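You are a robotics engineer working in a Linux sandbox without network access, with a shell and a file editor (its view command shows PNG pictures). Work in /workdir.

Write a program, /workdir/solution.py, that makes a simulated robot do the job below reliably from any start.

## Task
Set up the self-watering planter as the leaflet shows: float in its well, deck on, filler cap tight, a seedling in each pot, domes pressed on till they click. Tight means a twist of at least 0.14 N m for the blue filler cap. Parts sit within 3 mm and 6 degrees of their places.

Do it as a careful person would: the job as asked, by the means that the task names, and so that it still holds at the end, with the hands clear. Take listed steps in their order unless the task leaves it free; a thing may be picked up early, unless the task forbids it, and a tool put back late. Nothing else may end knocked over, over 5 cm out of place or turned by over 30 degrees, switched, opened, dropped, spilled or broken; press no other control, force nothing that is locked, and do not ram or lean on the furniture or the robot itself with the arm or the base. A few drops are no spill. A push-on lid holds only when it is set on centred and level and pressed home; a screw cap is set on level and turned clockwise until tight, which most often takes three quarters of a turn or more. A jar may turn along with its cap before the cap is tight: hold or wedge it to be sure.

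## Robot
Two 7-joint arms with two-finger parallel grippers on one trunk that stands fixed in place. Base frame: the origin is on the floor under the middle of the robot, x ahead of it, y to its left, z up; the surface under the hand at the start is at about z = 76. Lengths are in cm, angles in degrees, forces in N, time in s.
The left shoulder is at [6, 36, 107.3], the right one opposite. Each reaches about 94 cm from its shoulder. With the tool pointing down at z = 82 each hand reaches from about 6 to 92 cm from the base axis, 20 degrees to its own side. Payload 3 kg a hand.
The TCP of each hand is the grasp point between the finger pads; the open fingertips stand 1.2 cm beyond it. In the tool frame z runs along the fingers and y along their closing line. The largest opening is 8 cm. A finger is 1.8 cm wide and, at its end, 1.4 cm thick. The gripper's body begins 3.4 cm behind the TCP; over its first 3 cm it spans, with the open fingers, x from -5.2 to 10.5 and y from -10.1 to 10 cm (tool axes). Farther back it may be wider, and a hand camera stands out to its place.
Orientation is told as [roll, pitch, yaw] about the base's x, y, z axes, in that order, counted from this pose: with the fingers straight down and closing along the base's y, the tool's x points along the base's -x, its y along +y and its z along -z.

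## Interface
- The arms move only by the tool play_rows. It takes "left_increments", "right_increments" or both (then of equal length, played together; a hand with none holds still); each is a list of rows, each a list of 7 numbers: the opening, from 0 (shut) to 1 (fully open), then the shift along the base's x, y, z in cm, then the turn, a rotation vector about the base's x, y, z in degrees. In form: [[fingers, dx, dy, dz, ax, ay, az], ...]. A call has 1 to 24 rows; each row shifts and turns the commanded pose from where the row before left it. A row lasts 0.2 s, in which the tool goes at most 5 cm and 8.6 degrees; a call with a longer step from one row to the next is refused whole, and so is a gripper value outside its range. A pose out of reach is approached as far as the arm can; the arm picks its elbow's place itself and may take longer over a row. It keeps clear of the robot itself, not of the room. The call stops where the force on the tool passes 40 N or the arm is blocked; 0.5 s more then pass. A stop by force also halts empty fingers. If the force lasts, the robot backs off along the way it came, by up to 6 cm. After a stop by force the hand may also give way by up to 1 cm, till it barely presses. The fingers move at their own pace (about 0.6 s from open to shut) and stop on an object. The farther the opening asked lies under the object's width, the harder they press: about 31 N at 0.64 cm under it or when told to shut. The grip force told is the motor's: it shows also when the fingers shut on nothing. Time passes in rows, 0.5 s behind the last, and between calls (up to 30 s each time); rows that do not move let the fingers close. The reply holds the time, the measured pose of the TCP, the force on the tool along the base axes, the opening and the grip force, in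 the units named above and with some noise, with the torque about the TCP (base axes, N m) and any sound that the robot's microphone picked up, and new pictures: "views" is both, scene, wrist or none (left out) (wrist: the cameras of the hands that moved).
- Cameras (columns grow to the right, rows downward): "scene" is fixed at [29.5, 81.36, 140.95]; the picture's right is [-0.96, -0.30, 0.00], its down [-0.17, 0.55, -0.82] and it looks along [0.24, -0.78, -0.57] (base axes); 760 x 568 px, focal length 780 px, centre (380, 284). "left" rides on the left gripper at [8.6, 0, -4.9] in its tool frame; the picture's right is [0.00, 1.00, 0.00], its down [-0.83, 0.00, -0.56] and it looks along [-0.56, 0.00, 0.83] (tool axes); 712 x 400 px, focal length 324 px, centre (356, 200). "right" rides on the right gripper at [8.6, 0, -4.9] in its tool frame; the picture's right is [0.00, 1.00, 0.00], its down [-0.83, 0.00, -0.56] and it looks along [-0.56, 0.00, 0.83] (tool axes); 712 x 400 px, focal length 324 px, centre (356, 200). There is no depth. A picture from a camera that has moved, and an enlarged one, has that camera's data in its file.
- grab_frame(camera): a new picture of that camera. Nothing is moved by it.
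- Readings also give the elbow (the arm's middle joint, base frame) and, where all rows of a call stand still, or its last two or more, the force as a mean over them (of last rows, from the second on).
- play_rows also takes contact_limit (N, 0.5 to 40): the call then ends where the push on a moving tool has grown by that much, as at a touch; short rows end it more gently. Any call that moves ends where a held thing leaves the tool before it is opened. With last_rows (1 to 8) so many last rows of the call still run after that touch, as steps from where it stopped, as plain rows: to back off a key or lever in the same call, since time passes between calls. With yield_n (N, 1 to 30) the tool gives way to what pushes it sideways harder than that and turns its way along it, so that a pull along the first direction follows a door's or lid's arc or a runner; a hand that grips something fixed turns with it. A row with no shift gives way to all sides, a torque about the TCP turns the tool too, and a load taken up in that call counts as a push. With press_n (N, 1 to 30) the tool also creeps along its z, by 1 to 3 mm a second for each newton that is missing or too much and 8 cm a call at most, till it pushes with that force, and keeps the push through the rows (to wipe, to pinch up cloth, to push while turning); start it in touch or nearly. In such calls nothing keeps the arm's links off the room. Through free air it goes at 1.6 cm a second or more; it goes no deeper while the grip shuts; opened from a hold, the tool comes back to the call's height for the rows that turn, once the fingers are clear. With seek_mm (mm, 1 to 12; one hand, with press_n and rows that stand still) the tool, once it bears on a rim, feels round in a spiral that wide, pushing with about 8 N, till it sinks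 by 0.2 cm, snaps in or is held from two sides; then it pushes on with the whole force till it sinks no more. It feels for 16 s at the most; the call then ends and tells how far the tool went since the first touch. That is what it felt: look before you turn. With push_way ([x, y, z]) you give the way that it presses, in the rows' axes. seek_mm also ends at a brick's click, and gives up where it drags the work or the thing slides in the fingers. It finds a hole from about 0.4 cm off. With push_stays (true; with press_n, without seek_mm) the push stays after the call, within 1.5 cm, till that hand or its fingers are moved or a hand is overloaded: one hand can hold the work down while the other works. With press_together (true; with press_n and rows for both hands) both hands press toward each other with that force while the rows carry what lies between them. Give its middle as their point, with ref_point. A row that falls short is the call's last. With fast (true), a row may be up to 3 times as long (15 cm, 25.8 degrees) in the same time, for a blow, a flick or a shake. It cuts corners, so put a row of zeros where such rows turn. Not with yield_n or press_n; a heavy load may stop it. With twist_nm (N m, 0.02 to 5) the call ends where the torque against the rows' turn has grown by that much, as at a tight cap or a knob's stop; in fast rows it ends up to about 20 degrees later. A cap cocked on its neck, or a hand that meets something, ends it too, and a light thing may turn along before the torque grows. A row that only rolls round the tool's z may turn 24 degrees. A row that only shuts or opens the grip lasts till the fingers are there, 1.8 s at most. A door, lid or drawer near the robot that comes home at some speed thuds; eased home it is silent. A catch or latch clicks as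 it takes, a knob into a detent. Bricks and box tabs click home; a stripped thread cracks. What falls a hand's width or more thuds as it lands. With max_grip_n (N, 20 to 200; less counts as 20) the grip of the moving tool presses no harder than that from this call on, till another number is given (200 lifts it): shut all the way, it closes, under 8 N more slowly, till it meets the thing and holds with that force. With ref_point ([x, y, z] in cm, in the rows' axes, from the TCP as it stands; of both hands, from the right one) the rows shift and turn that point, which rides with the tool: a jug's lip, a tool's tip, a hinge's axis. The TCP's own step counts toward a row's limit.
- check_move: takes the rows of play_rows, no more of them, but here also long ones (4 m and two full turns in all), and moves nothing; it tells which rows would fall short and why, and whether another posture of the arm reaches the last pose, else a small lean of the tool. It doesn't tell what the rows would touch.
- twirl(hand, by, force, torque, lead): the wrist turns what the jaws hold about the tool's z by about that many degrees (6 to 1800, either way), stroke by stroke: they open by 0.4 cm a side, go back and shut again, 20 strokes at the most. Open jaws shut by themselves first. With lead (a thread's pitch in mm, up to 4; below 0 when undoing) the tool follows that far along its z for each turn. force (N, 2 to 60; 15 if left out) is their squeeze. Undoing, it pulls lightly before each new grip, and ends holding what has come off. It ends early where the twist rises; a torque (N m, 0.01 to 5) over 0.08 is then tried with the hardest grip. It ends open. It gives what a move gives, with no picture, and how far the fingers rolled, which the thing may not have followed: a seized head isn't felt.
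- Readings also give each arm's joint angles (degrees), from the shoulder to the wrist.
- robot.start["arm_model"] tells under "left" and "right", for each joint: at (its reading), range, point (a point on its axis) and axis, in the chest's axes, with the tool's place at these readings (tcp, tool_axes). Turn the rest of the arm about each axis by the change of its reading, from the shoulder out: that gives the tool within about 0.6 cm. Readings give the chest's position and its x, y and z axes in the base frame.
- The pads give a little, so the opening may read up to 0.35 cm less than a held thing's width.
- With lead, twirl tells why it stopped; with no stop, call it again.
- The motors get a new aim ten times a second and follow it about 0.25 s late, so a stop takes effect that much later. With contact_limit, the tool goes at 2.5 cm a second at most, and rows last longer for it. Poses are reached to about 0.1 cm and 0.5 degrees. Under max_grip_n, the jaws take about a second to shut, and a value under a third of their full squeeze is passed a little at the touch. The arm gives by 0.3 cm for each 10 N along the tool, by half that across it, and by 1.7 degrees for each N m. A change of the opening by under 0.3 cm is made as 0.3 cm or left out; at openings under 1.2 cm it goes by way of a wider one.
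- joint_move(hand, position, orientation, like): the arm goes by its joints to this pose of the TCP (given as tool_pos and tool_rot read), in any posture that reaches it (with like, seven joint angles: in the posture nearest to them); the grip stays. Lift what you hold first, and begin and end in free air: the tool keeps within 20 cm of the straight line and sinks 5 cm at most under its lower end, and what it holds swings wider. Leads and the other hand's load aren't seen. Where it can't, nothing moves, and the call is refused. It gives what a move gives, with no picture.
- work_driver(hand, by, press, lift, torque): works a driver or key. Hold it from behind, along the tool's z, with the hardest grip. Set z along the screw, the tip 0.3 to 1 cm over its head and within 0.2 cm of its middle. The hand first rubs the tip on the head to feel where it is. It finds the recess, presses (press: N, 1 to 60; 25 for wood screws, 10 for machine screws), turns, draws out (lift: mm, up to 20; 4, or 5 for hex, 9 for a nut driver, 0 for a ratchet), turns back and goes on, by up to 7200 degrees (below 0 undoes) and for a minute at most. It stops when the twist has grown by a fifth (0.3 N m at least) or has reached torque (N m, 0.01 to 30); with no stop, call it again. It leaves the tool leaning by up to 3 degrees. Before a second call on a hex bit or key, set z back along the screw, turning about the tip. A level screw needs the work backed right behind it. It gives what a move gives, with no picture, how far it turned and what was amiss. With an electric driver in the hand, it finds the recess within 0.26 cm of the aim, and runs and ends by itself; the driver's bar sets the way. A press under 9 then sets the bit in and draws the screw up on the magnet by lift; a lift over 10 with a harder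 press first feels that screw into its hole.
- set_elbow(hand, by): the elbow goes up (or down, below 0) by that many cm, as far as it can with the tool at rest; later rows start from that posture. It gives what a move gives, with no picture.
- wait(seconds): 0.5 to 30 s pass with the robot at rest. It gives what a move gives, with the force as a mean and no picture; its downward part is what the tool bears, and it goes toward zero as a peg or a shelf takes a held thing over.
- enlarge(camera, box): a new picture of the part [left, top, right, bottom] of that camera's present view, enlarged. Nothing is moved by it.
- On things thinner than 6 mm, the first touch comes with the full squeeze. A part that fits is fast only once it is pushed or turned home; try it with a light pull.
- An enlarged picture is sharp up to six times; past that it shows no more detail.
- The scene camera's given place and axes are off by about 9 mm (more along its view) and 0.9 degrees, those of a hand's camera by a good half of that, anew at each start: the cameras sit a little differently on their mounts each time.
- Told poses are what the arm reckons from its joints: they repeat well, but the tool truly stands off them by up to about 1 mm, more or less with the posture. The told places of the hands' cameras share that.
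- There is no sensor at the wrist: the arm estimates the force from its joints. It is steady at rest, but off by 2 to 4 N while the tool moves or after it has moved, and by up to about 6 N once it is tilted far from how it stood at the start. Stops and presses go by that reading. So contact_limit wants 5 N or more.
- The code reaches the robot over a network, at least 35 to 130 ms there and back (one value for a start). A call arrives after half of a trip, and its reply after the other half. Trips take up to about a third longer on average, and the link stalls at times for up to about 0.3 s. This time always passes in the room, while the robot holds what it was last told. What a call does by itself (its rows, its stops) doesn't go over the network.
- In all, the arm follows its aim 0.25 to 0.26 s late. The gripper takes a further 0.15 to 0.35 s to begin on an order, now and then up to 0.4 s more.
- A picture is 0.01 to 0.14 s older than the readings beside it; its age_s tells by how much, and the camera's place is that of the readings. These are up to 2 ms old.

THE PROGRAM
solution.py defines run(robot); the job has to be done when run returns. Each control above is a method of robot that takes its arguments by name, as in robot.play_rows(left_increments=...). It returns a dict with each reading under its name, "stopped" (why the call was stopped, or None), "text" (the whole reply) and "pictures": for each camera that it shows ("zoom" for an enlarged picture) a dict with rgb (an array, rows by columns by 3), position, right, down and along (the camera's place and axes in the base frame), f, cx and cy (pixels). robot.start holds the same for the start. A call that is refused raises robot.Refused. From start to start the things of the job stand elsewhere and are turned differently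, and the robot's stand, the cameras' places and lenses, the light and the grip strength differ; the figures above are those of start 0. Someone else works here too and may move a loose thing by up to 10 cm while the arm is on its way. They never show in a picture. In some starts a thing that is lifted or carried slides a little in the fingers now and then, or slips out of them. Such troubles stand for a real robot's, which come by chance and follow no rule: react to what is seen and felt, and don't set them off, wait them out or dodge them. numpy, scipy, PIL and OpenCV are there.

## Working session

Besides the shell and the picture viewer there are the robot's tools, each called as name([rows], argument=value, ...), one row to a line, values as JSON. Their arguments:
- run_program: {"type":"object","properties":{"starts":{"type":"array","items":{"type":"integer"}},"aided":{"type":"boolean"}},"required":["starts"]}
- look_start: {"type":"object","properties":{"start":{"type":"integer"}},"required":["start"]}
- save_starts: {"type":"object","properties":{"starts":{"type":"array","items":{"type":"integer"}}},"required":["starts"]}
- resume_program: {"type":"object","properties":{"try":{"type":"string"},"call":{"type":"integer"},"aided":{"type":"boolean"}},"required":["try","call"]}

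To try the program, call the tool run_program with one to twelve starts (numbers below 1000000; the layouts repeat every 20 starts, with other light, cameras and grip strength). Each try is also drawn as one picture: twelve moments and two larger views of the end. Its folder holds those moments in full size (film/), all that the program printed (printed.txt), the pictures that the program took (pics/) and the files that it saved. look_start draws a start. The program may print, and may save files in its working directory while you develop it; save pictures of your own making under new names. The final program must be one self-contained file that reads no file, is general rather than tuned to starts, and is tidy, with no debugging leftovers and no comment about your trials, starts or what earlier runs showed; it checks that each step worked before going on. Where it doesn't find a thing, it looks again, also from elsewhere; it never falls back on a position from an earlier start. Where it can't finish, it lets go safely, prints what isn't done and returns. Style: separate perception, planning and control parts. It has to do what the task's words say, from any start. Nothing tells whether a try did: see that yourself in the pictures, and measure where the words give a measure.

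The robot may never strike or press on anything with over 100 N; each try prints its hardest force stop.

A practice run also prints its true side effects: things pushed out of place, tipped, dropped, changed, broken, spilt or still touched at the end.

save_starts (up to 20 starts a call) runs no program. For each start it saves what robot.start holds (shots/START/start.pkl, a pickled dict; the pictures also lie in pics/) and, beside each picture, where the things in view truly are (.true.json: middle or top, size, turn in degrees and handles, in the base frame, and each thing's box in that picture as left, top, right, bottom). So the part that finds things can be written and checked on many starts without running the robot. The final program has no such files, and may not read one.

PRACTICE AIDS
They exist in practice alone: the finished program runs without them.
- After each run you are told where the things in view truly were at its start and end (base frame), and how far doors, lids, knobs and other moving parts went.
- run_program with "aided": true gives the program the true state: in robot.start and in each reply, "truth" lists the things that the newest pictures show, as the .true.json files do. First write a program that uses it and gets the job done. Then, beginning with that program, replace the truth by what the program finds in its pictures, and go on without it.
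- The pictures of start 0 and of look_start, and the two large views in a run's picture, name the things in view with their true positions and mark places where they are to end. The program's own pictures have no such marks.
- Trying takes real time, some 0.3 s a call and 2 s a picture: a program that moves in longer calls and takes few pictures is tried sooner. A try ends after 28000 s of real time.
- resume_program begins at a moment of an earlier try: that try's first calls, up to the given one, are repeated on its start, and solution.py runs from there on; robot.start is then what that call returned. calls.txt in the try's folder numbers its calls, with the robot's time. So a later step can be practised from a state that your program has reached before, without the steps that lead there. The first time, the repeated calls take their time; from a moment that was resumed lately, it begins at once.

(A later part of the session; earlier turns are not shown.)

```bash
cd /workdir && cat src/60_arm.py src/62_mover.py
```

```text
# ======================================================================================================
# Control: one arm, its gripper and its camera
# ======================================================================================================

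class Arm:
    """Sends rows to one arm and keeps its readings. What it holds (load) rides with it, at hold in the tool frame."""

    GRIP_N, MOST_ROWS = 20, 24

    def __init__(self, robot, hand):
        self.robot, self.hand = robot, hand
        self.kinematics, self.camera = Kinematics(hand, robot.start), Camera()
        self.load = self.hold = self.grips = None
        self.snaps, self.attempts, self.leaning = 0, 0, False
        self.read(robot.start)
        self.order = min(self.opening, 8.0)
        self.lens = View(self.camera, robot.start["pictures"][hand], self.pose, self.opening)
        self.eye = self.pose.inverse() @ self.lens.told
        self.home = Pose([35, 54 * SIDE[hand], 108], TOOL_DOWN)

    def read(self, reply):
        R = Rotation.from_euler("xyz", reply[f"{self.hand}_tool_rot"], degrees=True).as_matrix()
        self.pose = Pose(reply[f"{self.hand}_tool_pos"], R @ TOOL_DOWN)
        self.opening = reply[f"{self.hand}_opening"]
        self.force = np.array(reply[f"{self.hand}_contact_force"])
        self.joints = np.array(reply[f"{self.hand}_joint angles"])
        if self.load:
            self.load.pose = self.pose @ self.hold

    def call(self, control, **arguments):
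        try:
            reply = getattr(self.robot, control)(**arguments)
        except self.robot.Refused as refusal:
            raise Trouble(f"{control} was refused: {refusal}") from refusal
        self.read(reply)
        self.snaps += "snap" in str(reply.get("heard"))
        return reply

    def rows(self, poses):
        return [[self.order / 8, *map(float, b.p - a.p), *map(float, turn_vector(b.R @ a.R.T))]
                for a, b in zip([self.pose] + poses, poses)]

    def play(self, poses, **options):
        """Moves through the poses, a row for each; returns the last reply."""
        rows = self.rows(poses)
        for first in range(0, len(rows), self.MOST_ROWS):
            reply = self.call("play_rows", **{f"{self.hand}_increments": rows[first:first + self.MOST_ROWS]}, **options)
            was_leaning, self.leaning = self.leaning, "leant on" in reply["text"]
            if self.leaning and not was_leaning:
                raise Trouble(f"the {self.hand} arm brushed against something")
            if reply["stopped"]:
                break
        if self.load and reply["stopped"]:
            self.call("wait", seconds=1.0)
        if self.load and self.opening < self.grips.width / 2 - 0.1:
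            load, self.load = self.load, None
            raise Lost(load, f"the {load.name} slipped out of the fingers")
        return reply

    def path(self, waypoints, step, turn_step, eased=False):
        return [pose for a, b in zip([self.pose] + waypoints, waypoints)
                for pose in self.kinematics.between(a, b, step, turn_step, eased)]

    def can_follow(self, waypoints):
        """Asks the robot whether it reaches all along that way from its present posture."""
        rows = self.rows(self.path(waypoints, 40, 50))
        try:
            return "every row is in reach" in self.robot.check_move(**{f"{self.hand}_increments": rows})["text"]
        except self.robot.Refused:
            return False

    def follow(self, waypoints, step=4.8):
        """Moves through free air. After a push the arm aims deeper than it stands, so a miss is made up for."""
        goal = waypoints[-1]
        reply = self.play(self.path(waypoints, step, 8.3, eased=True) + [goal])
        if not reply["stopped"] and 0.4 < self.pose.off(goal)[0] < 2.5:
            reply = self.play(self.path([goal], step, 8.3) + [goal])
        if reply["stopped"] or self.pose.off(goal)[0] > 1.0:
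            raise Trouble(f"the {self.hand} arm did not get where it should: {reply['stopped'] or 'it fell short'}")

    def usual_joints(self):
        return self.kinematics.solve(self.pose.p[None], self.pose.R[None])[0][0]

    def wound_up(self, by):
        """Whether a joint stands that far from the posture that the plans reckon with."""
        return abs(self.joints - self.usual_joints()).max() > by

    def unwind(self):
        orientation = Rotation.from_matrix(self.pose.R @ TOOL_DOWN).as_euler("xyz", degrees=True)
        self.call("joint_move", hand=self.hand, position=self.pose.p.tolist(), orientation=orientation.tolist(),
                  like=self.usual_joints().tolist())

    def settle(self, pose):
        """Goes to a pose close by, and corrects what is left."""
        self.follow([pose], 2.0)
        for _ in range(2):
            if np.any(np.greater(self.pose.off(pose), (0.025, 0.15))):
                self.follow([pose])

    def feel(self, *stages, limit=6.0):
        """Moves through (pose, cm a row) stages till the tool touches something; returns the reply."""
        poses = [self.pose]
        for pose, step in stages:
            poses += self.kinematics.between(poses[-1], pose, step, 3.0)
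        return self.play(poses[1:], contact_limit=limit)

    def press(self, force, rows=6, **options):
        return self.play([self.pose] * rows, press_n=force, **options)

    def twirl(self, by, torque, pitch):
        """Turns what lies between the fingers; returns how far they rolled, and whether it came to bear that torque."""
        text = self.call("twirl", hand=self.hand, by=by, force=25, torque=torque, lead=pitch)["text"]
        self.order = self.opening
        rolled = re.search(r"fingers rolled: -?([\d.]+)", text)
        return float(rolled[1]) if rolled else 0.0, "torque asked" in text

    def open_to(self, opening):
        self.order = opening
        self.play([self.pose] * 2, max_grip_n=self.GRIP_N)

    def aimed(self, point, yaw, lean, distance):
        """The tool pose at which the camera looks at the point from that distance."""
        R = tool_rotation(yaw, lean)
        return Pose(point - R @ self.eye.along(distance).p, R)

    def look(self, points=None):
        """A picture of all that the camera sees, or an enlarged one of the given points."""
        if points is None:
            reply = self.robot.grab_frame(camera=self.hand)
        else:
            size = self.lens.size
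            pixels = self.lens.pixels((self.pose @ self.eye @ self.camera.mount).to_local(points)).clip(0, size)
            half = size / 2 * np.clip(np.max(np.ptp(pixels, axis=0) / size) * 1.1, 1 / 6, 0.995)
            centre = np.clip((pixels.min(axis=0) + pixels.max(axis=0)) / 2, half, size - half)
            reply = self.robot.enlarge(camera=self.hand, box=[*map(float, centre - half), *map(float, centre + half)])
        return View(self.camera, next(iter(reply["pictures"].values())), self.pose, self.opening)


# ======================================================================================================
# Control: getting about, and looking
# ======================================================================================================

class Mover:
    """Moves one arm at a time along planned ways; the other waits at its home, off to the side."""

    def __init__(self, arms, planner):
        self.arms, self.planner = arms, planner

    @property
    def snaps(self):
        """How many clicks have been heard so far."""
        return sum(arm.snaps for arm in self.arms)

    def travel(self, arm, goals, alone=True):
        """Takes the arm to the first of the goals to which there is a way, and returns that one's number."""
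        if alone:
            self.park(self.other(arm))
            if not arm.load and arm.wound_up(50):
                self.park(arm)
        numbers = range(len(goals))
        for number in (*numbers[:3], *numbers[3::len(goals) // 6 + 1]):
            for way in self.planner.routes(arm, goals[number], max(arm.order, arm.opening))[:3]:
                if arm.can_follow(way):
                    arm.follow(way)
                    return number
        raise Trouble(f"the {arm.hand} arm finds no way")

    def park(self, arm):
        if arm.pose.off(arm.home)[0] > 2:
            self.travel(arm, [arm.home], alone=False)
            if not arm.load and arm.wound_up(25):
                arm.unwind()

    def back_off(self):
        """Gets the hands out from between things: straight up with a load, else back the way they point."""
        for arm in self.arms:
            for distance in (0, 3, 6, 9):
                pose = arm.pose.shifted(distance * EZ) if arm.load else arm.pose.along(-distance)
                if np.isfinite(self.planner.judge(arm, [pose], arm.opening, under_way=True, caution=6)[0]):
                    break
            if distance and arm.can_follow([pose]):
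                arm.follow([pose], 1.5)

    def other(self, arm):
        return self.arms[arm is self.arms[0]]

    def holds(self, thing):
        """The arm that holds the thing, if any does."""
        return next((arm for arm in self.arms if arm.load is thing), None)

    def nearest(self, point):
        return min(self.arms, key=lambda arm: norm(arm.pose.p - point))

    def arm_for(self, point):
        """The arm that holds something, or else the one on that side."""
        return max(self.arms, key=lambda arm: (arm.load is not None, SIDE[arm.hand] * point[1]))


class Scout:
    """Takes the pictures from which things are found."""

    # Each view: the point looked at, from the board's middle and to the hand's own side; yaw, lean and distance.
    SURVEY = [(2, 10, 0, 15, 42), (3, 12, 45, -10, 36), (3, 10, 0, -22, 36), (3, 8, -45, -5, 36),
              (10, 27, -55, -5, 38), (8, 30, 0, -15, 34), (-8, 20, 0, -20, 34),
              (10, 17, -145, -22, 34)]
    OVERVIEW = [(14, 32, -60, -5, 62), (16, 40, 0, -5, 62), (12, 30, 0, -22, 60), (18, 14, 0, 0, 66), (14, 32, 50, -5, 62)]

    def __init__(self, world, mover):
        self.world, self.mover = world, mover
        self.leads, self.doubted = [], None

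    def high_view(self, arm, pose):
        """Goes, high over the table, to that pose or the nearest that the arm reaches, and takes a picture."""
        for _ in range(30):
            if arm.kinematics.reaches(pose):
                break
            out = (pose.p - arm.kinematics.points[0]) * [1, 1, 0]
            pose = pose.shifted(1.5 * unit(out) * np.sign(55 - norm(out)))
        if arm.can_follow([pose]):
            arm.follow([pose])
        return arm.look()

    def survey(self):
        """Finds everything, with both cameras from many sides."""
        world, arms, views, close_views, far_views = self.world, self.mover.arms, [], [], []
        for arm in arms:
            arm.follow([arm.home])
        for arm in arms:
            views.append(self.high_view(arm, Pose([45, 14 * SIDE[arm.hand], 112], TOOL_DOWN)))
            arm.camera.balance(views[-1])
            arm.follow([arm.home])
        board = Search(BOARD, views, Ground()).long_thing(np.array([65, 0]), 30)
        for arm in arms:
            side = SIDE[arm.hand]
            for x, y, yaw, lean, distance in self.OVERVIEW:
                far_views.append(self.high_view(arm, arm.aimed(board.middle + [x, side * y, 0], side * yaw, lean, distance)))
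            for x, y, yaw, lean, distance in self.SURVEY:
                views.append(self.high_view(arm, arm.aimed(board.middle + [x, side * y, 0], side * yaw, lean, distance)))
                if y < 15:
                    close_views.append(arm.look(board.middle + [1, 0, 2] + circle(10, 0)[0]))
            arm.follow([arm.home])
        world.find_large(board, views, close_views)
        for shape in (POT, PLUG, CAP, FLOAT, DOME):
            doubtful = world.find_parts(shape, views, world.one(BOARD).middle, np.array([25, 50]))
            self.leads += doubtful * (shape in world.missing())
        for view in views + far_views:
            world.clutter.add(view, world.things)
        world.clutter.conclude(world.things)

    def views_of(self, point, count, distance):
        """Pictures of a place from different sides."""
        arm, views = self.mover.arm_for(point), []
        for _ in range(count):
            self.mover.travel(arm, self.mover.planner.viewpoints(arm, point, distance, views))
            views.append(arm.look())
            if arm.load:
                views[-1].fingers.append(Thing(arm.load.shape, arm.load.pose))
        return views

    def forget(self, thing):
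        """Notes that a thing has to be looked for anew, first near where it was."""
        if thing.shape.round:
            self.world.things.remove(thing)
            self.world.fitted = [other for other in self.world.fitted if other is not thing]
            self.leads.insert(0, thing.middle * [1, 1, 0] + (TABLE_Z + 3) * EZ)
        else:
            self.doubted = thing

    def find_missing(self):
        """Looks for what was lost: where it was last, and then all over the place of work."""
        world = self.world
        if self.doubted:
            world.find_again(self.doubted, self.views_of(self.doubted.middle, 4, 38))
            self.doubted = None
        places = self.leads + list(world.one(BOARD).middle + grid((-14, 6), (-36, -12, 12, 36), (2,)))
        self.leads = []
        for place in sorted(places, key=lambda place: norm(place - places[0])):
            if not world.missing():
                return
            views = self.views_of(place, 3, 32)
            if world.one(TROUGH).distance(place) < 6:
                world.refit_planter(views)
            for shape in world.missing():
                world.find_seated(shape, views)
            for shape in world.missing():
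                world.find_parts(shape, views, place, 16)
        if world.missing():
            raise Trouble(f"a {world.missing()[0].name} is not to be found")
```

```bash
cd /workdir && cat src/64_handler.py src/70_job.py
```

```text
# ======================================================================================================
# Control: taking a part up and setting it down
# ======================================================================================================

class Handler:
    """Grasps and places under the eye of the hand's camera, and by feel over the last centimetres."""

    HOVER = 5.0

    def __init__(self, world, mover):
        self.world, self.mover, self.planner = world, mover, mover.planner

    @staticmethod
    def close_look(arm, thing, margin=1.0):
        return arm.look(thing.pose.to_world(grid(*zip(thing.shape.low - margin, thing.shape.high + margin))))

    def reach_for(self, arm, thing, grip, opening, alone=True):
        """Brings the open fingers around the thing, looking on the way."""
        planned, views = thing.pose @ grip, []
        arm.order = opening
        with self.planner.shunning(arm, planned):
            self.mover.travel(arm, [planned.along(-APPROACH)], alone)
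        for gone in self.world.gone(arm.look(), thing):
            raise Lost(gone, f"a {gone.name} is no longer where it was seen")
        for back, then in ((APPROACH, 3.5), (3.5, 0.0)):
            views.append(self.close_look(arm, thing))
            before = thing.pose
            self.world.refit(thing, views[-1:])
            if len(views) > 1 and thing.pose.off(before)[0] < 0.6:
                self.world.refit(thing, views)
            tool = thing.pose @ grip
            if np.any(np.greater(tool.off(planned), (0.6, 6))):
                if tool.off(planned)[0] > 2 or np.isinf(self.planner.judge(arm, [tool], opening)[0]):
                    raise Trouble(f"the {thing.name} lies otherwise than planned for")
            with self.planner.shunning(arm, tool):
                arm.follow([tool.along(-back)], 2.0)
                if arm.feel((tool.along(-then - 0.6), 0.5), (tool.along(-then), 0.2), limit=8)["stopped"]:
                    raise Lost(thing, f"the hand touched something on its way to the {thing.name}")
        arm.settle(tool)

    def take(self, plan):
        arm, thing, grips = plan.arm, plan.thing, plan.grips
        self.reach_for(arm, thing, plan.grip, grips.opening)
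        with self.planner.shunning(arm, arm.pose):
            arm.open_to(0)
            if not -0.5 < arm.opening - grips.width < 0.35:
                arm.open_to(grips.opening)
                raise Lost(thing, f"the fingers did not shut on the {thing.name} as they should")
        if thing.shape is DECK and not self.world.of(STAND):
            self.world.things.append(Thing(STAND, thing.pose))
        arm.load, arm.grips, arm.hold, arm.attempts = thing, grips, arm.pose.inverse() @ thing.pose, 0
        arm.follow([arm.pose.shifted(3.5 * EZ)], 1.2)

    def hover(self, arm, seat, goals):
        """Brings the load over its seat and measures both; returns the tool pose in which it will sit."""
        load, world = arm.load, self.world
        for _ in range(4):
            lift = (seat.entry + self.HOVER) * seat.up
            ends = self.planner.endings(arm, goals or [seat.pose])
            if not ends:
                raise Trouble(f"the {load.name} can't be set down the way it is held")
            end = ends[self.mover.travel(arm, [(end @ arm.hold.inverse()).shifted(lift) for end in ends])]
            offset = seat.base.pose.inverse() @ end
            close = arm.look(np.vstack([load.skin, end.to_world(load.shape.skin * [1.3, 1.3, 1])]))
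            held = Search(load.shape, [close], None).held(load.pose, arm.pose)
            if held.match > 0.35:
                load.move_to(held.pose)
                arm.hold = arm.pose.inverse() @ load.pose
            if seat.base in world.fitted:
                world.refit_planter([arm.look()])
                world.refit_base(seat.base, close)
            tool = seat.base.pose @ offset @ arm.hold.inverse()
            if np.all(np.less(tool.shifted(lift).off(arm.pose), (0.5, 3))):
                return tool
        raise Trouble(f"the {load.name} does not come to rest over its place")

    def lower(self, arm, seat, tool):
        """Lets the load down; returns how far it stays above its seat."""
        def left():
            return (arm.pose.p - tool.p) @ seat.up

        for aside in (0, 0.15, -0.15, 0) if seat.shape is DECK and seat.base in self.world.fitted else (0,):
            aim = tool.shifted(aside * tool.R[:, 0])
            if left() < seat.entry + 1:
                arm.follow([arm.pose.shifted(0.5 * seat.up)])
            arm.settle(aim.shifted((seat.entry + 0.5) * seat.up))
            arm.feel((aim.shifted(max(seat.entry - 0.4, 0) * seat.up), 0.1), (aim.shifted(0.02 * seat.up), 0.18))
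            if left() < 0.3:
                break
        if left() > 0.3 and seat.shape in (FLOAT, DECK, CAP) and seat.base in self.world.fitted:
            arm.press(8, seek_mm=3, push_way=list(map(float, -seat.up)))
        return left()

    def let_go(self, arm):
        arm.load = None
        arm.open_to(arm.grips.release)
        arm.follow([arm.pose.along(-2), arm.pose.along(-7)], 2.0)

    def put(self, arm, seat, goals=None):
        """Sets the load into its seat, lets go and backs off."""
        for _ in range(2):
            arm.attempts += 1
            tool = self.hover(arm, seat, goals)
            if self.lower(arm, seat, tool) < (0.6 if seat.shape in (POT, PLUG) or goals else 0.3):
                return self.let_go(arm)
            arm.follow([tool.shifted((seat.entry + self.HOVER) * seat.up)], 1.5)
        raise Trouble(f"the {seat.shape.name} does not go into its place")

    def check(self, arm, seat, thing):
        views = [arm.look()]
        self.world.refit_planter(views)
        if not self.world.seen_in(seat, thing, views):
            raise Lost(thing, f"the {thing.name} does not sit as it should")

    def touch(self, arm, spot, ignore, yaws, leans):
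        """Brings the shut fingertips down on that spot till they touch it."""
        tools = [spot @ Pose(R=tool_rotation(yaw, lean)).along(-1.2) for yaw in yaws for lean in leans]
        costs = self.planner.stances(arm, tools, 0, ignore) + [tool.off(arm.pose)[1] / 60 for tool in tools]
        tools = [tools[i] for i in np.argsort(costs)]
        arm.order = 0
        tool = tools[self.mover.travel(arm, [tool.shifted(3 * spot.axis) for tool in tools])]
        arm.settle(tool.shifted(0.8 * spot.axis))
        if not arm.feel((tool.shifted(-0.7 * spot.axis), 0.12))["stopped"]:
            raise Lost(ignore[0], f"the {ignore[0].name} was not felt where it was seen")

    def set_down(self, arm):
        """Gets rid of the load on a free spot, or else right under the hand."""
        thing = arm.load
        rests = self.planner.standing_rests(thing) + self.planner.lying_rests(thing) if thing.shape.round else []
        if arm.attempts < 5 and self.planner.endings(arm, rests):
            return self.put_aside(arm, rests)
        arm.feel((arm.pose.shifted((TABLE_Z - thing.skin[:, 2].min()) * EZ), 0.2))
        self.let_go(arm)
        raise Lost(thing, f"the {thing.name} had to be set down where it was")

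    def put_aside(self, arm, goals):
        """Sets the load down in one of those poses on the table or the board, and sees how it stays."""
        thing = arm.load
        self.put(arm, Seat(thing.shape, Thing(BOARD, Pose()), Pose(), entry=0.2), goals)
        if thing.shape.round and thing.pose.tilt < 120:
            R = tilted(LYING[thing.shape], bearing(thing.pose.axis)) if thing.pose.tilt > 45 else np.eye(3)
            spot = thing.middle if thing.pose.tilt > 45 else thing.pose.p
            thing.move_to(Pose(self.world.ground().rest(thing.shape, R, spot[None, :2])[0], R))
        self.world.refit(thing, [self.close_look(arm, thing, 2.0)])

    def shove(self, plan):
        """Pushes a thing out of a tight place; where it then lies has to be seen anew."""
        arm, thing, tool = plan.arm, plan.thing, plan.tool
        arm.order = 0
        with self.planner.shunning(arm, tool):
            self.mover.travel(arm, [tool.along(-APPROACH)])
            if not arm.feel((tool, 0.4), limit=8)["stopped"]:
                arm.feel((tool.shifted(plan.shift), 0.4), limit=8)
                thing.pose = thing.pose.shifted(arm.pose.p - tool.p)
            arm.follow([arm.pose.along(-APPROACH)], 2.0)
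        raise Lost(thing, f"the {thing.name} had to be pushed into the open")


# ======================================================================================================
# The job
# ======================================================================================================

class Job:
    """The leaflet's steps in their order, each checked, and tried anew where it went wrong."""

    TRIES = 10
    TORQUE, PITCH_MM, LEAST_TURN = 0.25, 3, 150

    def __init__(self, robot):
        arms = [Arm(robot, hand) for hand in HANDS]
        self.world = World()
        self.planner = Planner(self.world, arms)
        self.mover = Mover(arms, self.planner)
        self.scout = Scout(self.world, self.mover)
        self.handler = Handler(self.world, self.mover)
        self.snaps_before, self.cap_turned = {}, 0.0

    def steps(self):
        yield "find the parts", self.scout.survey
        yield "stand the trough firmly", self.steady_trough
        yield "put the float in its well", partial(self.fit, FLOAT)
        yield "put the deck on", partial(self.fit, DECK)
        yield "screw the filler cap tight", self.screw_cap
        for shape, number in itertools.product((POT, PLUG), range(3)):
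            yield f"put {shape.name} {number + 1} in", partial(self.fit, shape, number)
        for number in range(3):
            yield f"press dome {number + 1} on", partial(self.click_dome, number)
        yield "look it all over", self.look_over

    def run(self):
        steps = list(self.steps())
        while steps and self.attempt(*steps[0]):
            steps.pop(0)
        for arm in self.mover.arms:
            self.attempt(f"clear the {arm.hand} hand", partial(self.clear, arm), looking=False)
        print("Not done: " + "; ".join(name for name, _ in steps) + "." if steps else "The planter is set up.")

    def attempt(self, name, action, looking=True):
        """Tries a step till it works; before a new try the hands back off, and what was lost is looked for."""
        for tries in range(self.TRIES):
            try:
                if tries:
                    self.mover.back_off()
                if looking and self.world.things:
                    self.scout.find_missing()
                action()
                return True
            except Trouble as trouble:
                print(f"To {name}: {trouble}.")
                if isinstance(trouble, Lost):
                    self.scout.forget(trouble.thing)
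        return False

    def clear(self, arm):
        if arm.load:
            self.handler.set_down(arm)
        self.mover.park(arm)

    def take_for(self, seat):
        """Takes up a part for that seat; one that lies badly for it is first brought to a free spot."""
        for arm in self.mover.arms:
            if arm.load and arm.load.shape is seat.shape and arm.attempts < 2 and self.planner.endings(arm, [seat.pose]):
                return arm
            if arm.load:
                self.handler.set_down(arm)
        for _ in range(6):
            things = self.world.loose(seat.shape)
            things = [thing for thing in things if self.world.is_on_planter(thing)] or things
            direct = self.planner.best_transfer(things, lambda thing: [seat.pose])
            detour = seat.shape.round and self.planner.detour(things, direct)
            if isinstance(detour, Shove):
                self.handler.shove(detour)
            elif detour:
                self.handler.take(detour)
                self.handler.put_aside(detour.arm, [detour.goal])
            elif direct:
                self.handler.take(direct)
                return direct.arm
            else:
                break
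        raise Lost(things[0], f"no {seat.shape.name} can be grasped")

    def fit(self, shape, number=0):
        """Brings a part into its seat, unless one sits there already, and returns it."""
        world, seat = self.world, self.world.seats(shape)[number]
        for thing in world.of(shape):
            if seat.holds(thing) and not self.mover.holds(thing):
                world.admit(thing, seat, seat.depth(thing))
                return thing
        arm = self.take_for(seat)
        thing = arm.load
        self.handler.put(arm, seat)
        self.handler.check(arm, seat, thing)
        return thing

    def steady_trough(self):
        """Sets the trough wholly onto the board where it would rock under a push."""
        trough = self.world.one(TROUGH)
        if self.mover.holds(trough) or not self.world.stands_firm(trough):
            goals = self.planner.firm_places(trough)[:60:10]
            plans = (self.planner.best_transfer([trough], lambda _: [goal]) for goal in goals)
            plan = None if self.mover.holds(trough) else next(filter(None, plans), None)
            if plan:
                self.handler.take(plan)
            if self.mover.holds(trough):
                self.handler.put_aside(self.mover.holds(trough), [plan.goal] if plan else goals)
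        self.world.level = trough.pose.p[2]

    def screw_cap(self):
        """Sets the cap on and turns it till it is tight, while the other hand holds the planter down."""
        cap, seat = self.fit(CAP), self.world.seats(CAP)[0]
        arm = self.mover.arm_for(cap.middle - seat.base.middle)
        helper = self.mover.other(arm)
        spot = seat.base.pose @ Pose([0.7 - DECK.HALF[0], 0, DECK.THICKNESS])
        self.handler.touch(helper, spot, [seat.base, self.world.one(TROUGH)], span(30, 15), (0, 10, 20))
        helper.press(10, push_way=[0, 0, -1], push_stays=True)
        grips = [Pose([0, 0, 1.35], tool_rotation(yaw)) for yaw in range(0, 360, 15)]
        costs = self.planner.stances(arm, [cap.pose @ grip for grip in grips], GRIPS[CAP].opening)
        self.handler.reach_for(arm, cap, grips[np.argmin(costs)], GRIPS[CAP].opening, alone=False)
        for _ in range(5):
            rolled, tight = arm.twirl(360, self.TORQUE, self.PITCH_MM)
            self.cap_turned += rolled
            if tight or rolled < 350:
                break
        jammed = tight and self.cap_turned < self.LEAST_TURN
        if jammed:
            self.cap_turned = 0
            arm.twirl(-self.LEAST_TURN, 2 * self.TORQUE, -self.PITCH_MM)
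        arm.open_to(GRIPS[CAP].opening)
        arm.follow([arm.pose.along(-7)], 2.0)
        helper.follow([helper.pose.along(-7)], 2.0)
        self.handler.check(arm, seat, cap)
        if jammed or not tight:
            raise Trouble("the cap did not go down tight")

    def click_dome(self, number):
        """Sets a dome on, and presses on its knob, harder and harder, till it clicks."""
        def clicked():
            return self.mover.snaps > self.snaps_before[number]

        seat = self.world.seats(DOME)[number]
        if number not in self.snaps_before or not any(map(seat.holds, self.world.of(DOME))):
            self.snaps_before[number] = self.mover.snaps
        dome = self.fit(DOME, number)
        if not clicked():
            arm = self.mover.nearest(dome.middle)
            self.handler.touch(arm, dome.pose.along(DOME.height), [dome], range(0, 360, 15), (0,))
            for force in (10, 15, 20, 25, 30):
                if not clicked():
                    arm.press(force)
            arm.follow([arm.pose.along(-4)], 2.0)
            if not clicked():
                self.world.fitted.remove(dome)
                self.take_for(seat)
                raise Trouble("no click was heard, so the dome is set on anew")

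    def look_over(self):
        """Sees that the domes are all still on; one that is not is put on anew."""
        world = self.world
        for number in range(3):
            self.click_dome(number)
        views = self.scout.views_of(world.one(DECK).middle, 2, 24)
        world.refit_planter(views)
        for dome in world.of(DOME):
            if world.search(dome, views).near(dome.pose, 1).certainty < LIKELY:
                raise Lost(dome, "a dome is no longer on its pot")


def run(robot):
    Job(robot).run()
```

```bash
cd /workdir && cat src/22_fit.py src/24_search.py src/40_kinematics.py; sed -n 210,250p src/10_parts.py
```

```text
# ======================================================================================================
# Perception: exact places, by fitting the models' edges to the pictures
# ======================================================================================================

class Belief:
    """Where a thing is expected before it is measured: spreads in cm and degrees along the given axes."""

    def __init__(self, pose, shift=1.0, tilt=10.0, axes=np.eye(3)):
        self.pose = pose
        self.weights = np.kron(np.eye(2), axes.T) / np.r_[np.ones(3) * shift, np.ones(3) * tilt][:, None]

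    def error(self, pose):
        return np.r_[pose.p - self.pose.p, turn_vector(pose.R @ self.pose.R.T)]


class Fit:
    """Moves things, and cameras on their mounts, till the things' edges lie on those in the pictures."""

    VIEW_SPREAD = 0.04

    def __init__(self, things, views, others=(), beliefs=None, cameras=(), shifts=None):
        self.things, self.views, self.others, self.cameras = list(things), views, others, list(cameras)
        self.beliefs = beliefs or [Belief(thing.pose) for thing in things]
        self.shifts = np.zeros((len(views), 3)) if shifts is None else np.array(shifts)
        self.first_shift = 6 * (len(self.things) + len(self.cameras))

    def run(self, *reaches):
        for reach in reaches:
            self.step(reach)
        return self

    def measurements(self, reach):
        """Edge offsets in pixels, their slopes by all unknowns, and how far they were sought."""
        for (i, thing), (j, view) in itertools.product(enumerate(self.things), enumerate(self.views)):
            points, _, normals = view.outline(thing, self.others)
            if len(points) < 5:
                continue
            eye, sought = view.eye, max(reach * view.scale(thing.middle), 1.5)
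            seen = eye.to_local(points + self.shifts[j])
            offsets, found = view.edges_near(view.pixels(seen), normals, sought)
            slope = view.f / seen[:, 2:] * np.c_[normals, -np.sum(normals * seen[:, :2], axis=1) / seen[:, 2]]
            by_place = slope @ eye.R.T
            J = np.zeros((len(points), self.first_shift + self.shifts.size))
            J[:, 6 * i:6 * i + 6] = np.c_[by_place, np.radians(np.cross(points - thing.pose.p, by_place))]
            J[:, self.first_shift + 3 * j:][:, :3] = by_place
            if view.camera in self.cameras:
                k = 6 * (len(self.things) + self.cameras.index(view.camera))
                J[:, k:k + 6] = -np.c_[slope, np.radians(np.cross(seen, slope))]
            yield offsets[found], J[found], np.full(found.sum(), sought)

    def step(self, reach):
        found = list(self.measurements(reach))
        if not found:
            return
        offsets, J, sought = (np.concatenate(part) for part in zip(*found))
        beliefs = self.beliefs + [Belief(Pose(), 0.7, 0.7)] * len(self.cameras)
        poses = [thing.pose for thing in self.things] + [camera.mount for camera in self.cameras]
        stiffness = block_diag(*(b.weights.T @ b.weights for b in beliefs), np.eye(self.shifts.size) / self.VIEW_SPREAD ** 2)
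        error = np.concatenate([b.error(pose) for b, pose in zip(beliefs, poses)] + [self.shifts.ravel()])
        change = np.zeros(J.shape[1])
        for _ in range(4):
            weights = 1 / ((0.3 * sought) ** 2 + (offsets - J @ change) ** 2)
            weighted = J.T * weights
            change = np.linalg.solve(weighted @ J + stiffness, weighted @ offsets - stiffness @ error)
        changes = change[:self.first_shift].reshape(-1, 6)
        for thing, by in zip(self.things, changes):
            thing.pose = Pose(thing.pose.p + by[:3], turn(by[3:]) @ thing.pose.R)
        for camera, by in zip(self.cameras, changes[len(self.things):]):
            camera.mount = camera.mount @ Pose(by[:3], turn(by[3:]))
        self.shifts += change[self.first_shift:].reshape(-1, 3)

    def support(self, within=0.06):
        """The share of the edge points in view that have an edge of the picture right beside them."""
        hits = total = 0
        for thing, (view, shift) in itertools.product(self.things, zip(self.views, self.shifts)):
            points, _, normals = view.outline(thing, self.others)
            if len(points):
                near = max(within * view.scale(thing.middle), 0.8)
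                offsets, found = view.edges_near(view.project(points + shift), normals, 2 * near)
                hits, total = hits + np.sum(found & (abs(offsets) < near)), total + len(points)
        return hits / (total + 10)


# ======================================================================================================
# Perception: finding things, by trying the ways in which they can rest
# ======================================================================================================

TABLE_Z, PAD = 76.0, 0.3
SURE, LIKELY = 0.72, 0.46


def axis_rotations(step):
    """Rotations that point a round thing's axis in all directions, about that many degrees apart."""
    rotations = []
    for tilt in np.linspace(0, 180, int(round(180 / step)) + 1):
        for way in np.linspace(0, 360, max(1, int(round(360 / step * np.sin(np.radians(tilt))))), endpoint=False):
            rotations.append(tilted(tilt, way))
    return rotations


def yawed(yaws, roll=0.0):
    return list(turn(np.outer(yaws, EZ)) @ turn(roll * EX))


class Ground:
    """The height of the table, or of the given things on it, all over the place of work."""

    CELL, LOW, HIGH = 0.25, np.array([10.0, -80.0]), np.array([120.0, 80.0])

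    def __init__(self, things=(), height=TABLE_Z):
        self.heights = np.full(((self.HIGH - self.LOW) / self.CELL).astype(int), height, np.float32)
        for thing in things:
            shape = thing.shape
            inside = grid(*(np.linspace(a + 0.05, b - 0.05, int((b - a) / 0.2) + 1) for a, b in zip(shape.low, shape.high)))
            points = thing.pose.to_world(inside[shape.distance(inside) < 0.05])
            np.maximum.at(self.heights, self.cells(points), points[:, 2] + 0.05)

    def cells(self, points):
        index = ((points[..., :2] - self.LOW) / self.CELL).astype(int).clip(0, np.array(self.heights.shape) - 1)
        return index[..., 0], index[..., 1]

    def under(self, points):
        return self.heights[self.cells(points)]

    def rest(self, shape, R, spots):
        """The origins of the shape, so turned, when it is let down with its middle over each spot."""
        skin = (shape.skin - shape.middle) @ R.T
        skin = skin[skin[:, 2] < skin[:, 2].min() + 2.5]
        skin = skin[::len(skin) // 60 + 1]
        z = (self.under(spots[:, None] + 0.93 * skin[:, :2]) - skin[:, 2]).max(axis=1)
        return np.c_[spots, z] - R @ shape.middle


class Search:
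    """Looks for one kind of thing in some pictures."""

    def __init__(self, shape, views, ground, others=()):
        self.shape, self.views, self.ground, self.others = shape, views, ground, list(others)

    def scores(self, R, places, tolerance, others=()):
        """Colour and edge scores, from 0 to 1, of the shape at each place."""
        thing = Thing(self.shape, Pose(places[len(places) // 2], R))
        shifts = places - thing.pose.p
        likeness, shown = sum(view.colour_scores(thing, shifts, tolerance) for view in self.views).swapaxes(0, 1)
        colour = np.prod(0.05 + 0.95 * likeness / (shown + 0.1), axis=0)
        if tolerance > 1:
            return colour, colour
        met, tried = zip(*(view.edge_scores(thing, shifts, tolerance, others) for view in self.views))
        return colour, sum(met) / (sum(tried) + 15)

    def scan(self, rotations, centre, half, tolerance):
        """The best resting pose for each rotation, near that centre, with its score; the best come first."""
        spots = grid(span(half, tolerance), span(half, tolerance)) + centre[:2]
        found = []
        for R in rotations:
            places = self.ground.rest(self.shape, R, spots)
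            colour, edges = self.scores(R, places, tolerance)
            score = colour ** 0.3 * edges ** 0.7
            found.append((score.max(), Pose(places[score.argmax()], R)))
        return sorted(found, key=lambda entry: -entry[0])

    def fitted(self, belief, reach=0.45):
        """The thing, fitted to the edges from that belief, with its match and score from 0 to 1."""
        thing = Thing(self.shape, belief.pose)
        near = [other for other in self.others if other.distance(thing.middle) < 12 + norm(self.shape.high)]
        fit = Fit([thing], self.views, near, [belief]).run(*np.geomspace(reach, 0.12, 4))
        colour, edges = self.scores(thing.pose.R, thing.pose.p[None], 0.15, near)
        thing.match = float(np.sqrt(edges[0] * fit.support()))
        thing.score = float(colour[0] ** 0.2 * thing.match ** 0.8)
        return thing

    def polish(self, pose, tilt, height=0.2):
        return self.fitted(Belief(pose, (1, 1, height), (tilt, tilt, 10)))

    def near(self, pose, tilt, half=0.9, height=0.08):
        """The thing close to that pose, at about the same height."""
        shifts = grid(span(half, 0.15), span(half, 0.15), (0,))
        colour, edges = self.scores(pose.R, pose.p + shifts, 0.15, self.others)
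        starts = {len(shifts) // 2, edges.argmax(), np.argmax(colour ** 0.2 * edges ** 0.8)}
        return max((self.polish(pose.shifted(shifts[i]), tilt, height) for i in sorted(starts)),
                   key=lambda thing: thing.certainty + thing.match - 0.08 * norm(thing.pose.p - pose.p))

    def nudged(self, poses, shifts, tolerance):
        """Of those poses, each under each of the shifts, the one that meets the pictures best."""
        found = []
        for pose in poses:
            colour, edges = self.scores(pose.R, pose.p + shifts, tolerance, self.others)
            score = colour ** 0.2 * edges ** 0.8
            found.append((score.max(), pose.shifted(shifts[score.argmax()])))
        return max(found, key=lambda entry: entry[0])[1]

    def held(self, pose, tool):
        """The thing between the fingers: as expected, or slid and turned about their closing line.

        One picture tells depth poorly, so the thing counts as unmoved unless it shows beside its place.
        """
        def fitted(start, shift, turned, axes=tool.R):
            return self.fitted(Belief(start, shift, (0.1, turned, 0.1 if self.shape.round else 2), axes))

        sight = tool.to_local(pose.to_world(self.shape.middle)) - tool.to_local(self.views[0].eye.p)
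        axes = tool.R @ turn(np.degrees(np.arctan2(sight[0], sight[2])) * EY)
        thing = fitted(pose, (0.1, 0.05, 0.004), 0.1, axes) if self.shape.round else fitted(pose, 0.1, 0.1)
        slid, turned = fitted(pose, (0.15, 0.05, 0.1), 0.1), fitted(pose, (0.15, 0.05, 0.1), 4.0)
        if abs((thing.pose.p - pose.p) @ axes[:, 0]) > 0.2 or slid.match > thing.match + 0.1:
            thing = slid
        if turned.match > slid.match + 0.04 and angle_between(turned.pose.axis, pose.axis) > 2.5:
            thing = turned
        if thing.match < 0.75:
            pivot = tool.along(PAD)
            poses = [pivot @ Pose(R=turn(by * EY)) @ pivot.inverse() @ pose for by in span(40, 4)]
            start = self.nudged(poses, grid(span(1.4, 0.2), (0,), span(1.4, 0.2)) @ tool.R.T, 0.2)
            far = fitted(start, (0.15, 0.05, 0.1), 4.0)
            if far.match > max(thing.match + 0.08, slid.match + 0.08, 0.55):
                return far
        return thing

    def best(self, poses, *tilts):
        return max((self.polish(pose, tilt) for pose in poses for tilt in tilts), key=lambda thing: thing.score)

    def long_thing(self, centre, half, tilts=(0.3,), roll=0.0):
        """The best place for a long thing, level but for that roll about its length, anywhere near that centre."""
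        quarters, rotations = centre[:2] + half / 2 * grid((-1, 1), (-1, 1)), yawed(np.arange(0, 360, 10), roll)
        found = [entry for quarter in quarters for entry in self.scan(rotations, quarter, half / 2, 2.0)[:4]]
        for count, yaws, reach, tolerance in ((16, span(7.5, 2.5), 2.4, 0.6), (4, span(2, 1), 0.9, 0.3)):
            found = [self.scan(yawed(pose.yaw + yaws, roll), pose.to_world(self.shape.middle), reach, tolerance)[0]
                     for _, pose in found[:count]]
            found.sort(key=lambda entry: -entry[0])
        pose = self.best([pose for _, pose in found[:3]], *tilts).pose
        variants = [Pose(R=turn(180 * EZ)), Pose(), Pose(0.45 * EY), Pose(-0.45 * EY)]
        R = yawed([pose.yaw], roll)[0]
        resting = Pose(self.ground.rest(self.shape, R, pose.to_world(self.shape.middle)[None, :2])[0], R)
        return self.best([start @ variant for start in (pose, resting) for variant in variants], max(tilts))

    def round_thing(self, centre, half=2.4, again=True):
        """The best pose for a round part near that centre: standing, or else in any way that it can lie."""
        standing = self.polish(self.scan([np.eye(3)], centre, half, 0.3)[0][1], 4)
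        if standing.pose.tilt < 6:
            upright = self.polish(Pose(self.ground.rest(self.shape, np.eye(3), standing.middle[None, :2])[0]), 0.03, 0.08)
            standing = upright if upright.score > standing.score - 0.06 else standing
        if standing.score > SURE and standing.pose.tilt < 1:
            return standing
        lying = self.best([pose for _, pose in self.scan(axis_rotations(18)[1:], centre, half, 0.4)[:5]], 12)
        thing = lying if lying.score > standing.score + (0.02 if lying.pose.tilt > 7 else 0.08) else standing
        if again and thing.score > 0.3 and abs(thing.middle - centre)[:2].max() > half - 0.5:
            return max(thing, self.round_thing(thing.middle, half, False), key=lambda thing: thing.score)
        return thing

    def spots(self, low, high, count):
        """The places where the shape's own colours gather in all pictures, the clearest first."""
        xy = grid(np.arange(low[0], high[0], 0.8), np.arange(low[1], high[1], 0.8))
        points = np.vstack([np.c_[xy, self.ground.under(xy) + z] for z in np.linspace(0.9, self.shape.height - 0.9, 3)])
        name = self.shape.patches[0][0]
        white = [other for other in self.others if other.shape in (TROUGH, LEAFLET) and name == "white line"]
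        total, seen = np.zeros(len(points)), np.zeros(len(points))
        for view in self.views:
            level = 1 + int(view.f > 500)
            clear = view.clear_of(view.fingers + white, level)
            scale = view.f * max(-view.eye.axis[2], 0.5) / max(view.eye.p[2] - TABLE_Z - 2, 10)
            blur = max(0.6 * self.shape.radius * scale / 2 ** level, 1)
            here, around = (cv2.GaussianBlur(view.colour(name, level, scale) * clear, (0, 0), n * blur) for n in (1, 3))
            votes = (here - around).clip(0) * (1 - around) ** 4
            row, column, inside = view.cells(points, np.zeros((1, 3)), level)
            inside &= clear[row, column]
            total += (np.log(votes[row, column] + 0.02) * inside)[0]
            seen += inside[0]
        votes = np.exp((total + np.log(0.02)) / (seen + 1))
        for other in self.others:
            votes[other.distance(points) < (1.5 if other.shape is LEAFLET else 0.3)] = 0
        found = []
        while len(found) < count and votes.max() > 0.03:
            found.append(points[votes.argmax()])
            votes[norm((points - found[-1])[:, :2]) < 3.2] = 0
        return found


def calibrate(things, views, others):
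    """Finds how the cameras sit on their mounts, from things that many of their pictures show."""
    def aligned(view, half):
        shifts = grid(span(half, 0.2), span(half, 0.2), span(half, 0.6)) @ view.eye.R.T
        return shifts[np.argmax(sum(view.edge_scores(thing, shifts, 0.2, others, 200)[0] for thing in things))]

    views = [view for view in views if sum(len(view.outline(thing, others)[0]) for thing in things) > 130 * len(things)]
    fit = Fit(things, views, others, [Belief(thing.pose, (0.5, 0.5, 0.15), (0.5, 0.5, 3)) for thing in things], {view.camera for view in views})
    for half in (1.3, 0.6):
        fit.shifts = np.array([aligned(view, half) for view in views]).reshape(-1, 3)
        fit.run(0.3)
    return fit.run(0.25, 0.2, 0.15, 0.1, 0.1).support()


def clearest_views(views, point, others, count):
    """Those of the pictures that show the surroundings of that point best."""
    around = point + grid((-1.5, 1.5), (-1.5, 1.5), (0, 1.5))
    merits = [view.shows(around, others).mean() ** 2 * min(view.scale(point), 30) ** 0.5 for view in views]
    return [views[i] for i in np.argsort(merits)[::-1][:count] if merits[i] > 0.5]


# ======================================================================================================
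# Planning: the arm's reach
# ======================================================================================================

# Balls on the tool's axis (z, radius), and in the bent forearm (back from the wrist, inward, radius).
WRIST_BALLS = np.array([(-12, 4.8), (-16, 4.8), (-20, 4.8), (-25, 4.8)])
FOREARM_BALLS = np.array([(0, -1, 5.5), (0, 7, 5.2), (7, 9, 4.2), (13, 8, 4.5), (19, 4.5, 5.5), (26, 0, 6), (33, 0, 6.5)])
BALL_RADII = np.r_[WRIST_BALLS[:, -1], FOREARM_BALLS[:, -1]]


class Kinematics:
    """One arm's joints, from the model that the robot tells. Works on many poses at once."""

    def __init__(self, hand, start):
        model = start["arm_model"][hand]
        chest = Pose(start["chest position"], np.array(start["chest axes"]).T)
        self.side = SIDE[hand]
        self.rest = np.array(model["at"])
        self.limits = np.array(model["range"])
        self.points = chest.to_world(model["point"])
        self.axes = unit(np.array(model["axis"]) @ chest.R.T)
        self.tool = chest @ Pose(model["tcp"], Rotation.from_matrix(np.array(model["tool_axes"]).T).as_matrix())

    def forward(self, q):
        """TCP places and rotations, and the joints' points and axes, for joint angles (n, 7)."""
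        R, t = np.tile(np.eye(3), (len(q), 1, 1)), np.zeros((len(q), 3))
        points, axes = [], []
        for j in range(7):
            points.append(R @ self.points[j] + t)
            axes.append(R @ self.axes[j])
            R = R @ turn((q[:, j:j + 1] - self.rest[j]) * self.axes[j])
            t = points[-1] - R @ self.points[j]
        return R @ self.tool.p + t, R @ self.tool.R, np.stack(points, 1), np.stack(axes, 1)

    def balls(self, q):
        """The centres of the balls that fill the wrist and the forearm, for joint angles (n, 7)."""
        p, R, points, axes = self.forward(q)
        wrist = p[:, None] + WRIST_BALLS[:, :1] * R[:, None, :, 2]
        forearm = points[:, 5:6] + self.side * (FOREARM_BALLS[:, :1] * axes[:, 4:5] - FOREARM_BALLS[:, 1:2] * axes[:, 5:6])
        return np.concatenate([wrist, forearm], axis=1)

    def coordinates(self, p, R):
        """Tool poses as rows of place, swing from straight down, and yaw counted within the wrist's range."""
        lean = swing(-EZ, R[..., 2])
        level = turn(-lean) @ R
        yaw = bearing(-level[..., 0])
        middle = bearing(p - self.points[0]) + self.side * self.limits[6].mean()
        return np.concatenate([p, lean, (middle + wrap(yaw - middle))[..., None]], axis=-1)

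    @staticmethod
    def poses(coordinates):
        return coordinates[..., :3], turn(coordinates[..., 3:6]) @ turn(coordinates[..., 6:] * EZ) @ TOOL_DOWN

    def solve(self, p, R):
        """Joint angles for tool poses, followed from the rest posture, and the degrees left to the nearest limit."""
        q = np.tile(self.rest, (len(p), 1))
        first, last = self.coordinates(self.tool.p, self.tool.R), self.coordinates(p, R)
        for share in np.r_[np.linspace(0, 1, 15)[1:], np.ones(5)]:
            aim_p, aim_R = self.poses(first + share * (last - first))
            now_p, now_R, points, axes = self.forward(q)
            miss = np.c_[(aim_p - now_p) / 30, np.radians(turn_vector(aim_R @ now_R.transpose(0, 2, 1)))]
            J = np.concatenate([np.cross(axes, now_p[:, None] - points) / 30, axes], axis=2)
            step = J @ np.linalg.solve(J.transpose(0, 2, 1) @ J + 2e-3 * np.eye(6), miss[..., None])
            q = q + np.degrees(np.clip(step[..., 0], -0.6, 0.6))
        room = np.minimum(q - self.limits[:, 0], self.limits[:, 1] - q).min(axis=1)
        room = np.minimum.reduce([room, q[:, 3] - 38, 125 - abs(q[:, 4]), q[:, 5] + 5])
        return q, np.where(norm(miss) < 0.01, room, -90.0)

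    def reaches(self, pose, room=4.0):
        return self.solve(pose.p[None], pose.R[None])[1][0] > room

    def halfway(self, a, b):
        return Pose(*self.poses((self.coordinates(a.p, a.R) + self.coordinates(b.p, b.R)) / 2))

    def between(self, a, b, step, turn_step, eased=False):
        """The tool poses after a, up to b, no farther apart than the given steps; eased, they start and end slowly."""
        first, last = self.coordinates(a.p, a.R), self.coordinates(b.p, b.R)
        change = last - first
        turning = norm([norm(change[3:6]), change[6]]) * (1 + 0.3 * (norm(change[3:6]) > 5))
        for n in itertools.count(1):
            sizes = np.minimum(0.3 * np.minimum(np.arange(1, n + 1), np.arange(n, 0, -1)), 1) if eased else np.ones(n)
            if sizes.sum() >= max(norm(change[:3]) / step, turning / turn_step):
                shares = np.cumsum(sizes) / sizes.sum()
                return [Pose(p, R) for p, R in zip(*self.poses(first + shares[:, None] * change))]



    def __init__(self):
        (x, y), top = self.HALF, self.HEIGHT
        super().__init__("leaflet", (-x, -y, 0), (x, y, top))
        corners = [(x, -y, 0), (-x, -y, 0), (-x, self.RIDGE_Y, top), (x, self.RIDGE_Y, top)]
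        self.edges = joined(line(corners[i - 1], corners[i], 1.0) for i in range(4))
        face = grid(span(19, 3.8), np.linspace(0.04, 0.8, 8))
        around = np.vstack([grid((-23, 23), np.linspace(0.04, 0.8, 8)), grid(span(19, 2.4), (-0.08,))])
        self.patches = [(colour, np.c_[at[:, 0], (y + self.RIDGE_Y) * at[:, 1] - y, top * at[:, 1]])
                        for colour, at in (("white", face), ("not white", around))]

    def distance(self, points):
        y = self.HALF[1]
        face = (points + y * EY) @ unit([0, -self.HEIGHT, y + self.RIDGE_Y])
        return np.maximum(face, super().distance(points))


TROUGH, DECK, BOARD, LEAFLET = Trough(), Deck(), Board(), Leaflet()

FLOAT = Turned("float",
               profile=[(0, 0), (0.85, 0), (0.85, 2.25), (0.19, 2.25), (0.19, 4.67), (0.4, 4.67), (0.4, 5.6), (0, 5.6)],
               solid=[(0, 0.15), (0.85, 0.15), (0.85, 2.25), (0.19, 2.25), (0.19, 4.7), (0.39, 4.7), (0.39, 5.53), (0, 5.53)],
               rims=[(0.85, 0.15), (0.85, 2.25), (0.39, 4.69), (0.39, 5.53)],
               walls=[((0.85, 0), (0.85, 2.25)), ((0.19, 2.25), (0.19, 4.67)), ((0.4, 4.67), (0.4, 5.6))],
               patches=[("red", [(0.1, 4.8), (0.1, 5.3), (0.01, 4.0)])])
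CAP = Cap("filler cap",
          profile=[(0, 1.25), (1.35, 1.25), (1.35, 0), (1.65, 0), (1.65, 1.5), (0, 1.5)],
          solid=[(0, 0.03), (1.6, 0.03), (1.6, 1.3), (1.45, 1.48), (0, 1.48)],
          rims=[(1.62, 0.02)],
          walls=[((1.65, 0.1), (1.65, 1.2))],
          patches=[("blue", [(0.4, 1.5), (1.2, 1.5)])])
POT = Turned("pot",
             profile=[(0, 0), (1.64, 0), (2.08, 3), (2.35, 3), (2.35, 4), (1.83, 4), (1.42, 0.4), (0, 0.4)],
             rims=[(1.64, 0), (2.35, 3), (2.35, 4), (1.83, 4)],
             walls=[((1.64, 0), (2.08, 3)), ((2.35, 3), (2.35, 4))],
             patches=[("clay", [(2.1, 4), (2.1, 3.3), (1.6, 1.8), (1.3, 0.5)])])
PLUG = Turned("seedling",
              profile=[(0, 0), (1.3, 0), (1.65, 3.5), (1.65, 4.5), (1.3, 5.5), (1.3, 6.6), (0, 6.6)],
              solid=[(0, 0), (1.3, 0), (1.65, 3.5), (1.65, 4.5), (0.1, 4.5), (0.1, 5.8), (1, 5.9), (1, 6.4), (0, 6.4)],
              rims=[(1.3, 0.14), (1.65, 4.49)],
              walls=[((1.3, 0), (1.65, 3.5)), ((1.65, 3.5), (1.65, 4.5))],
```

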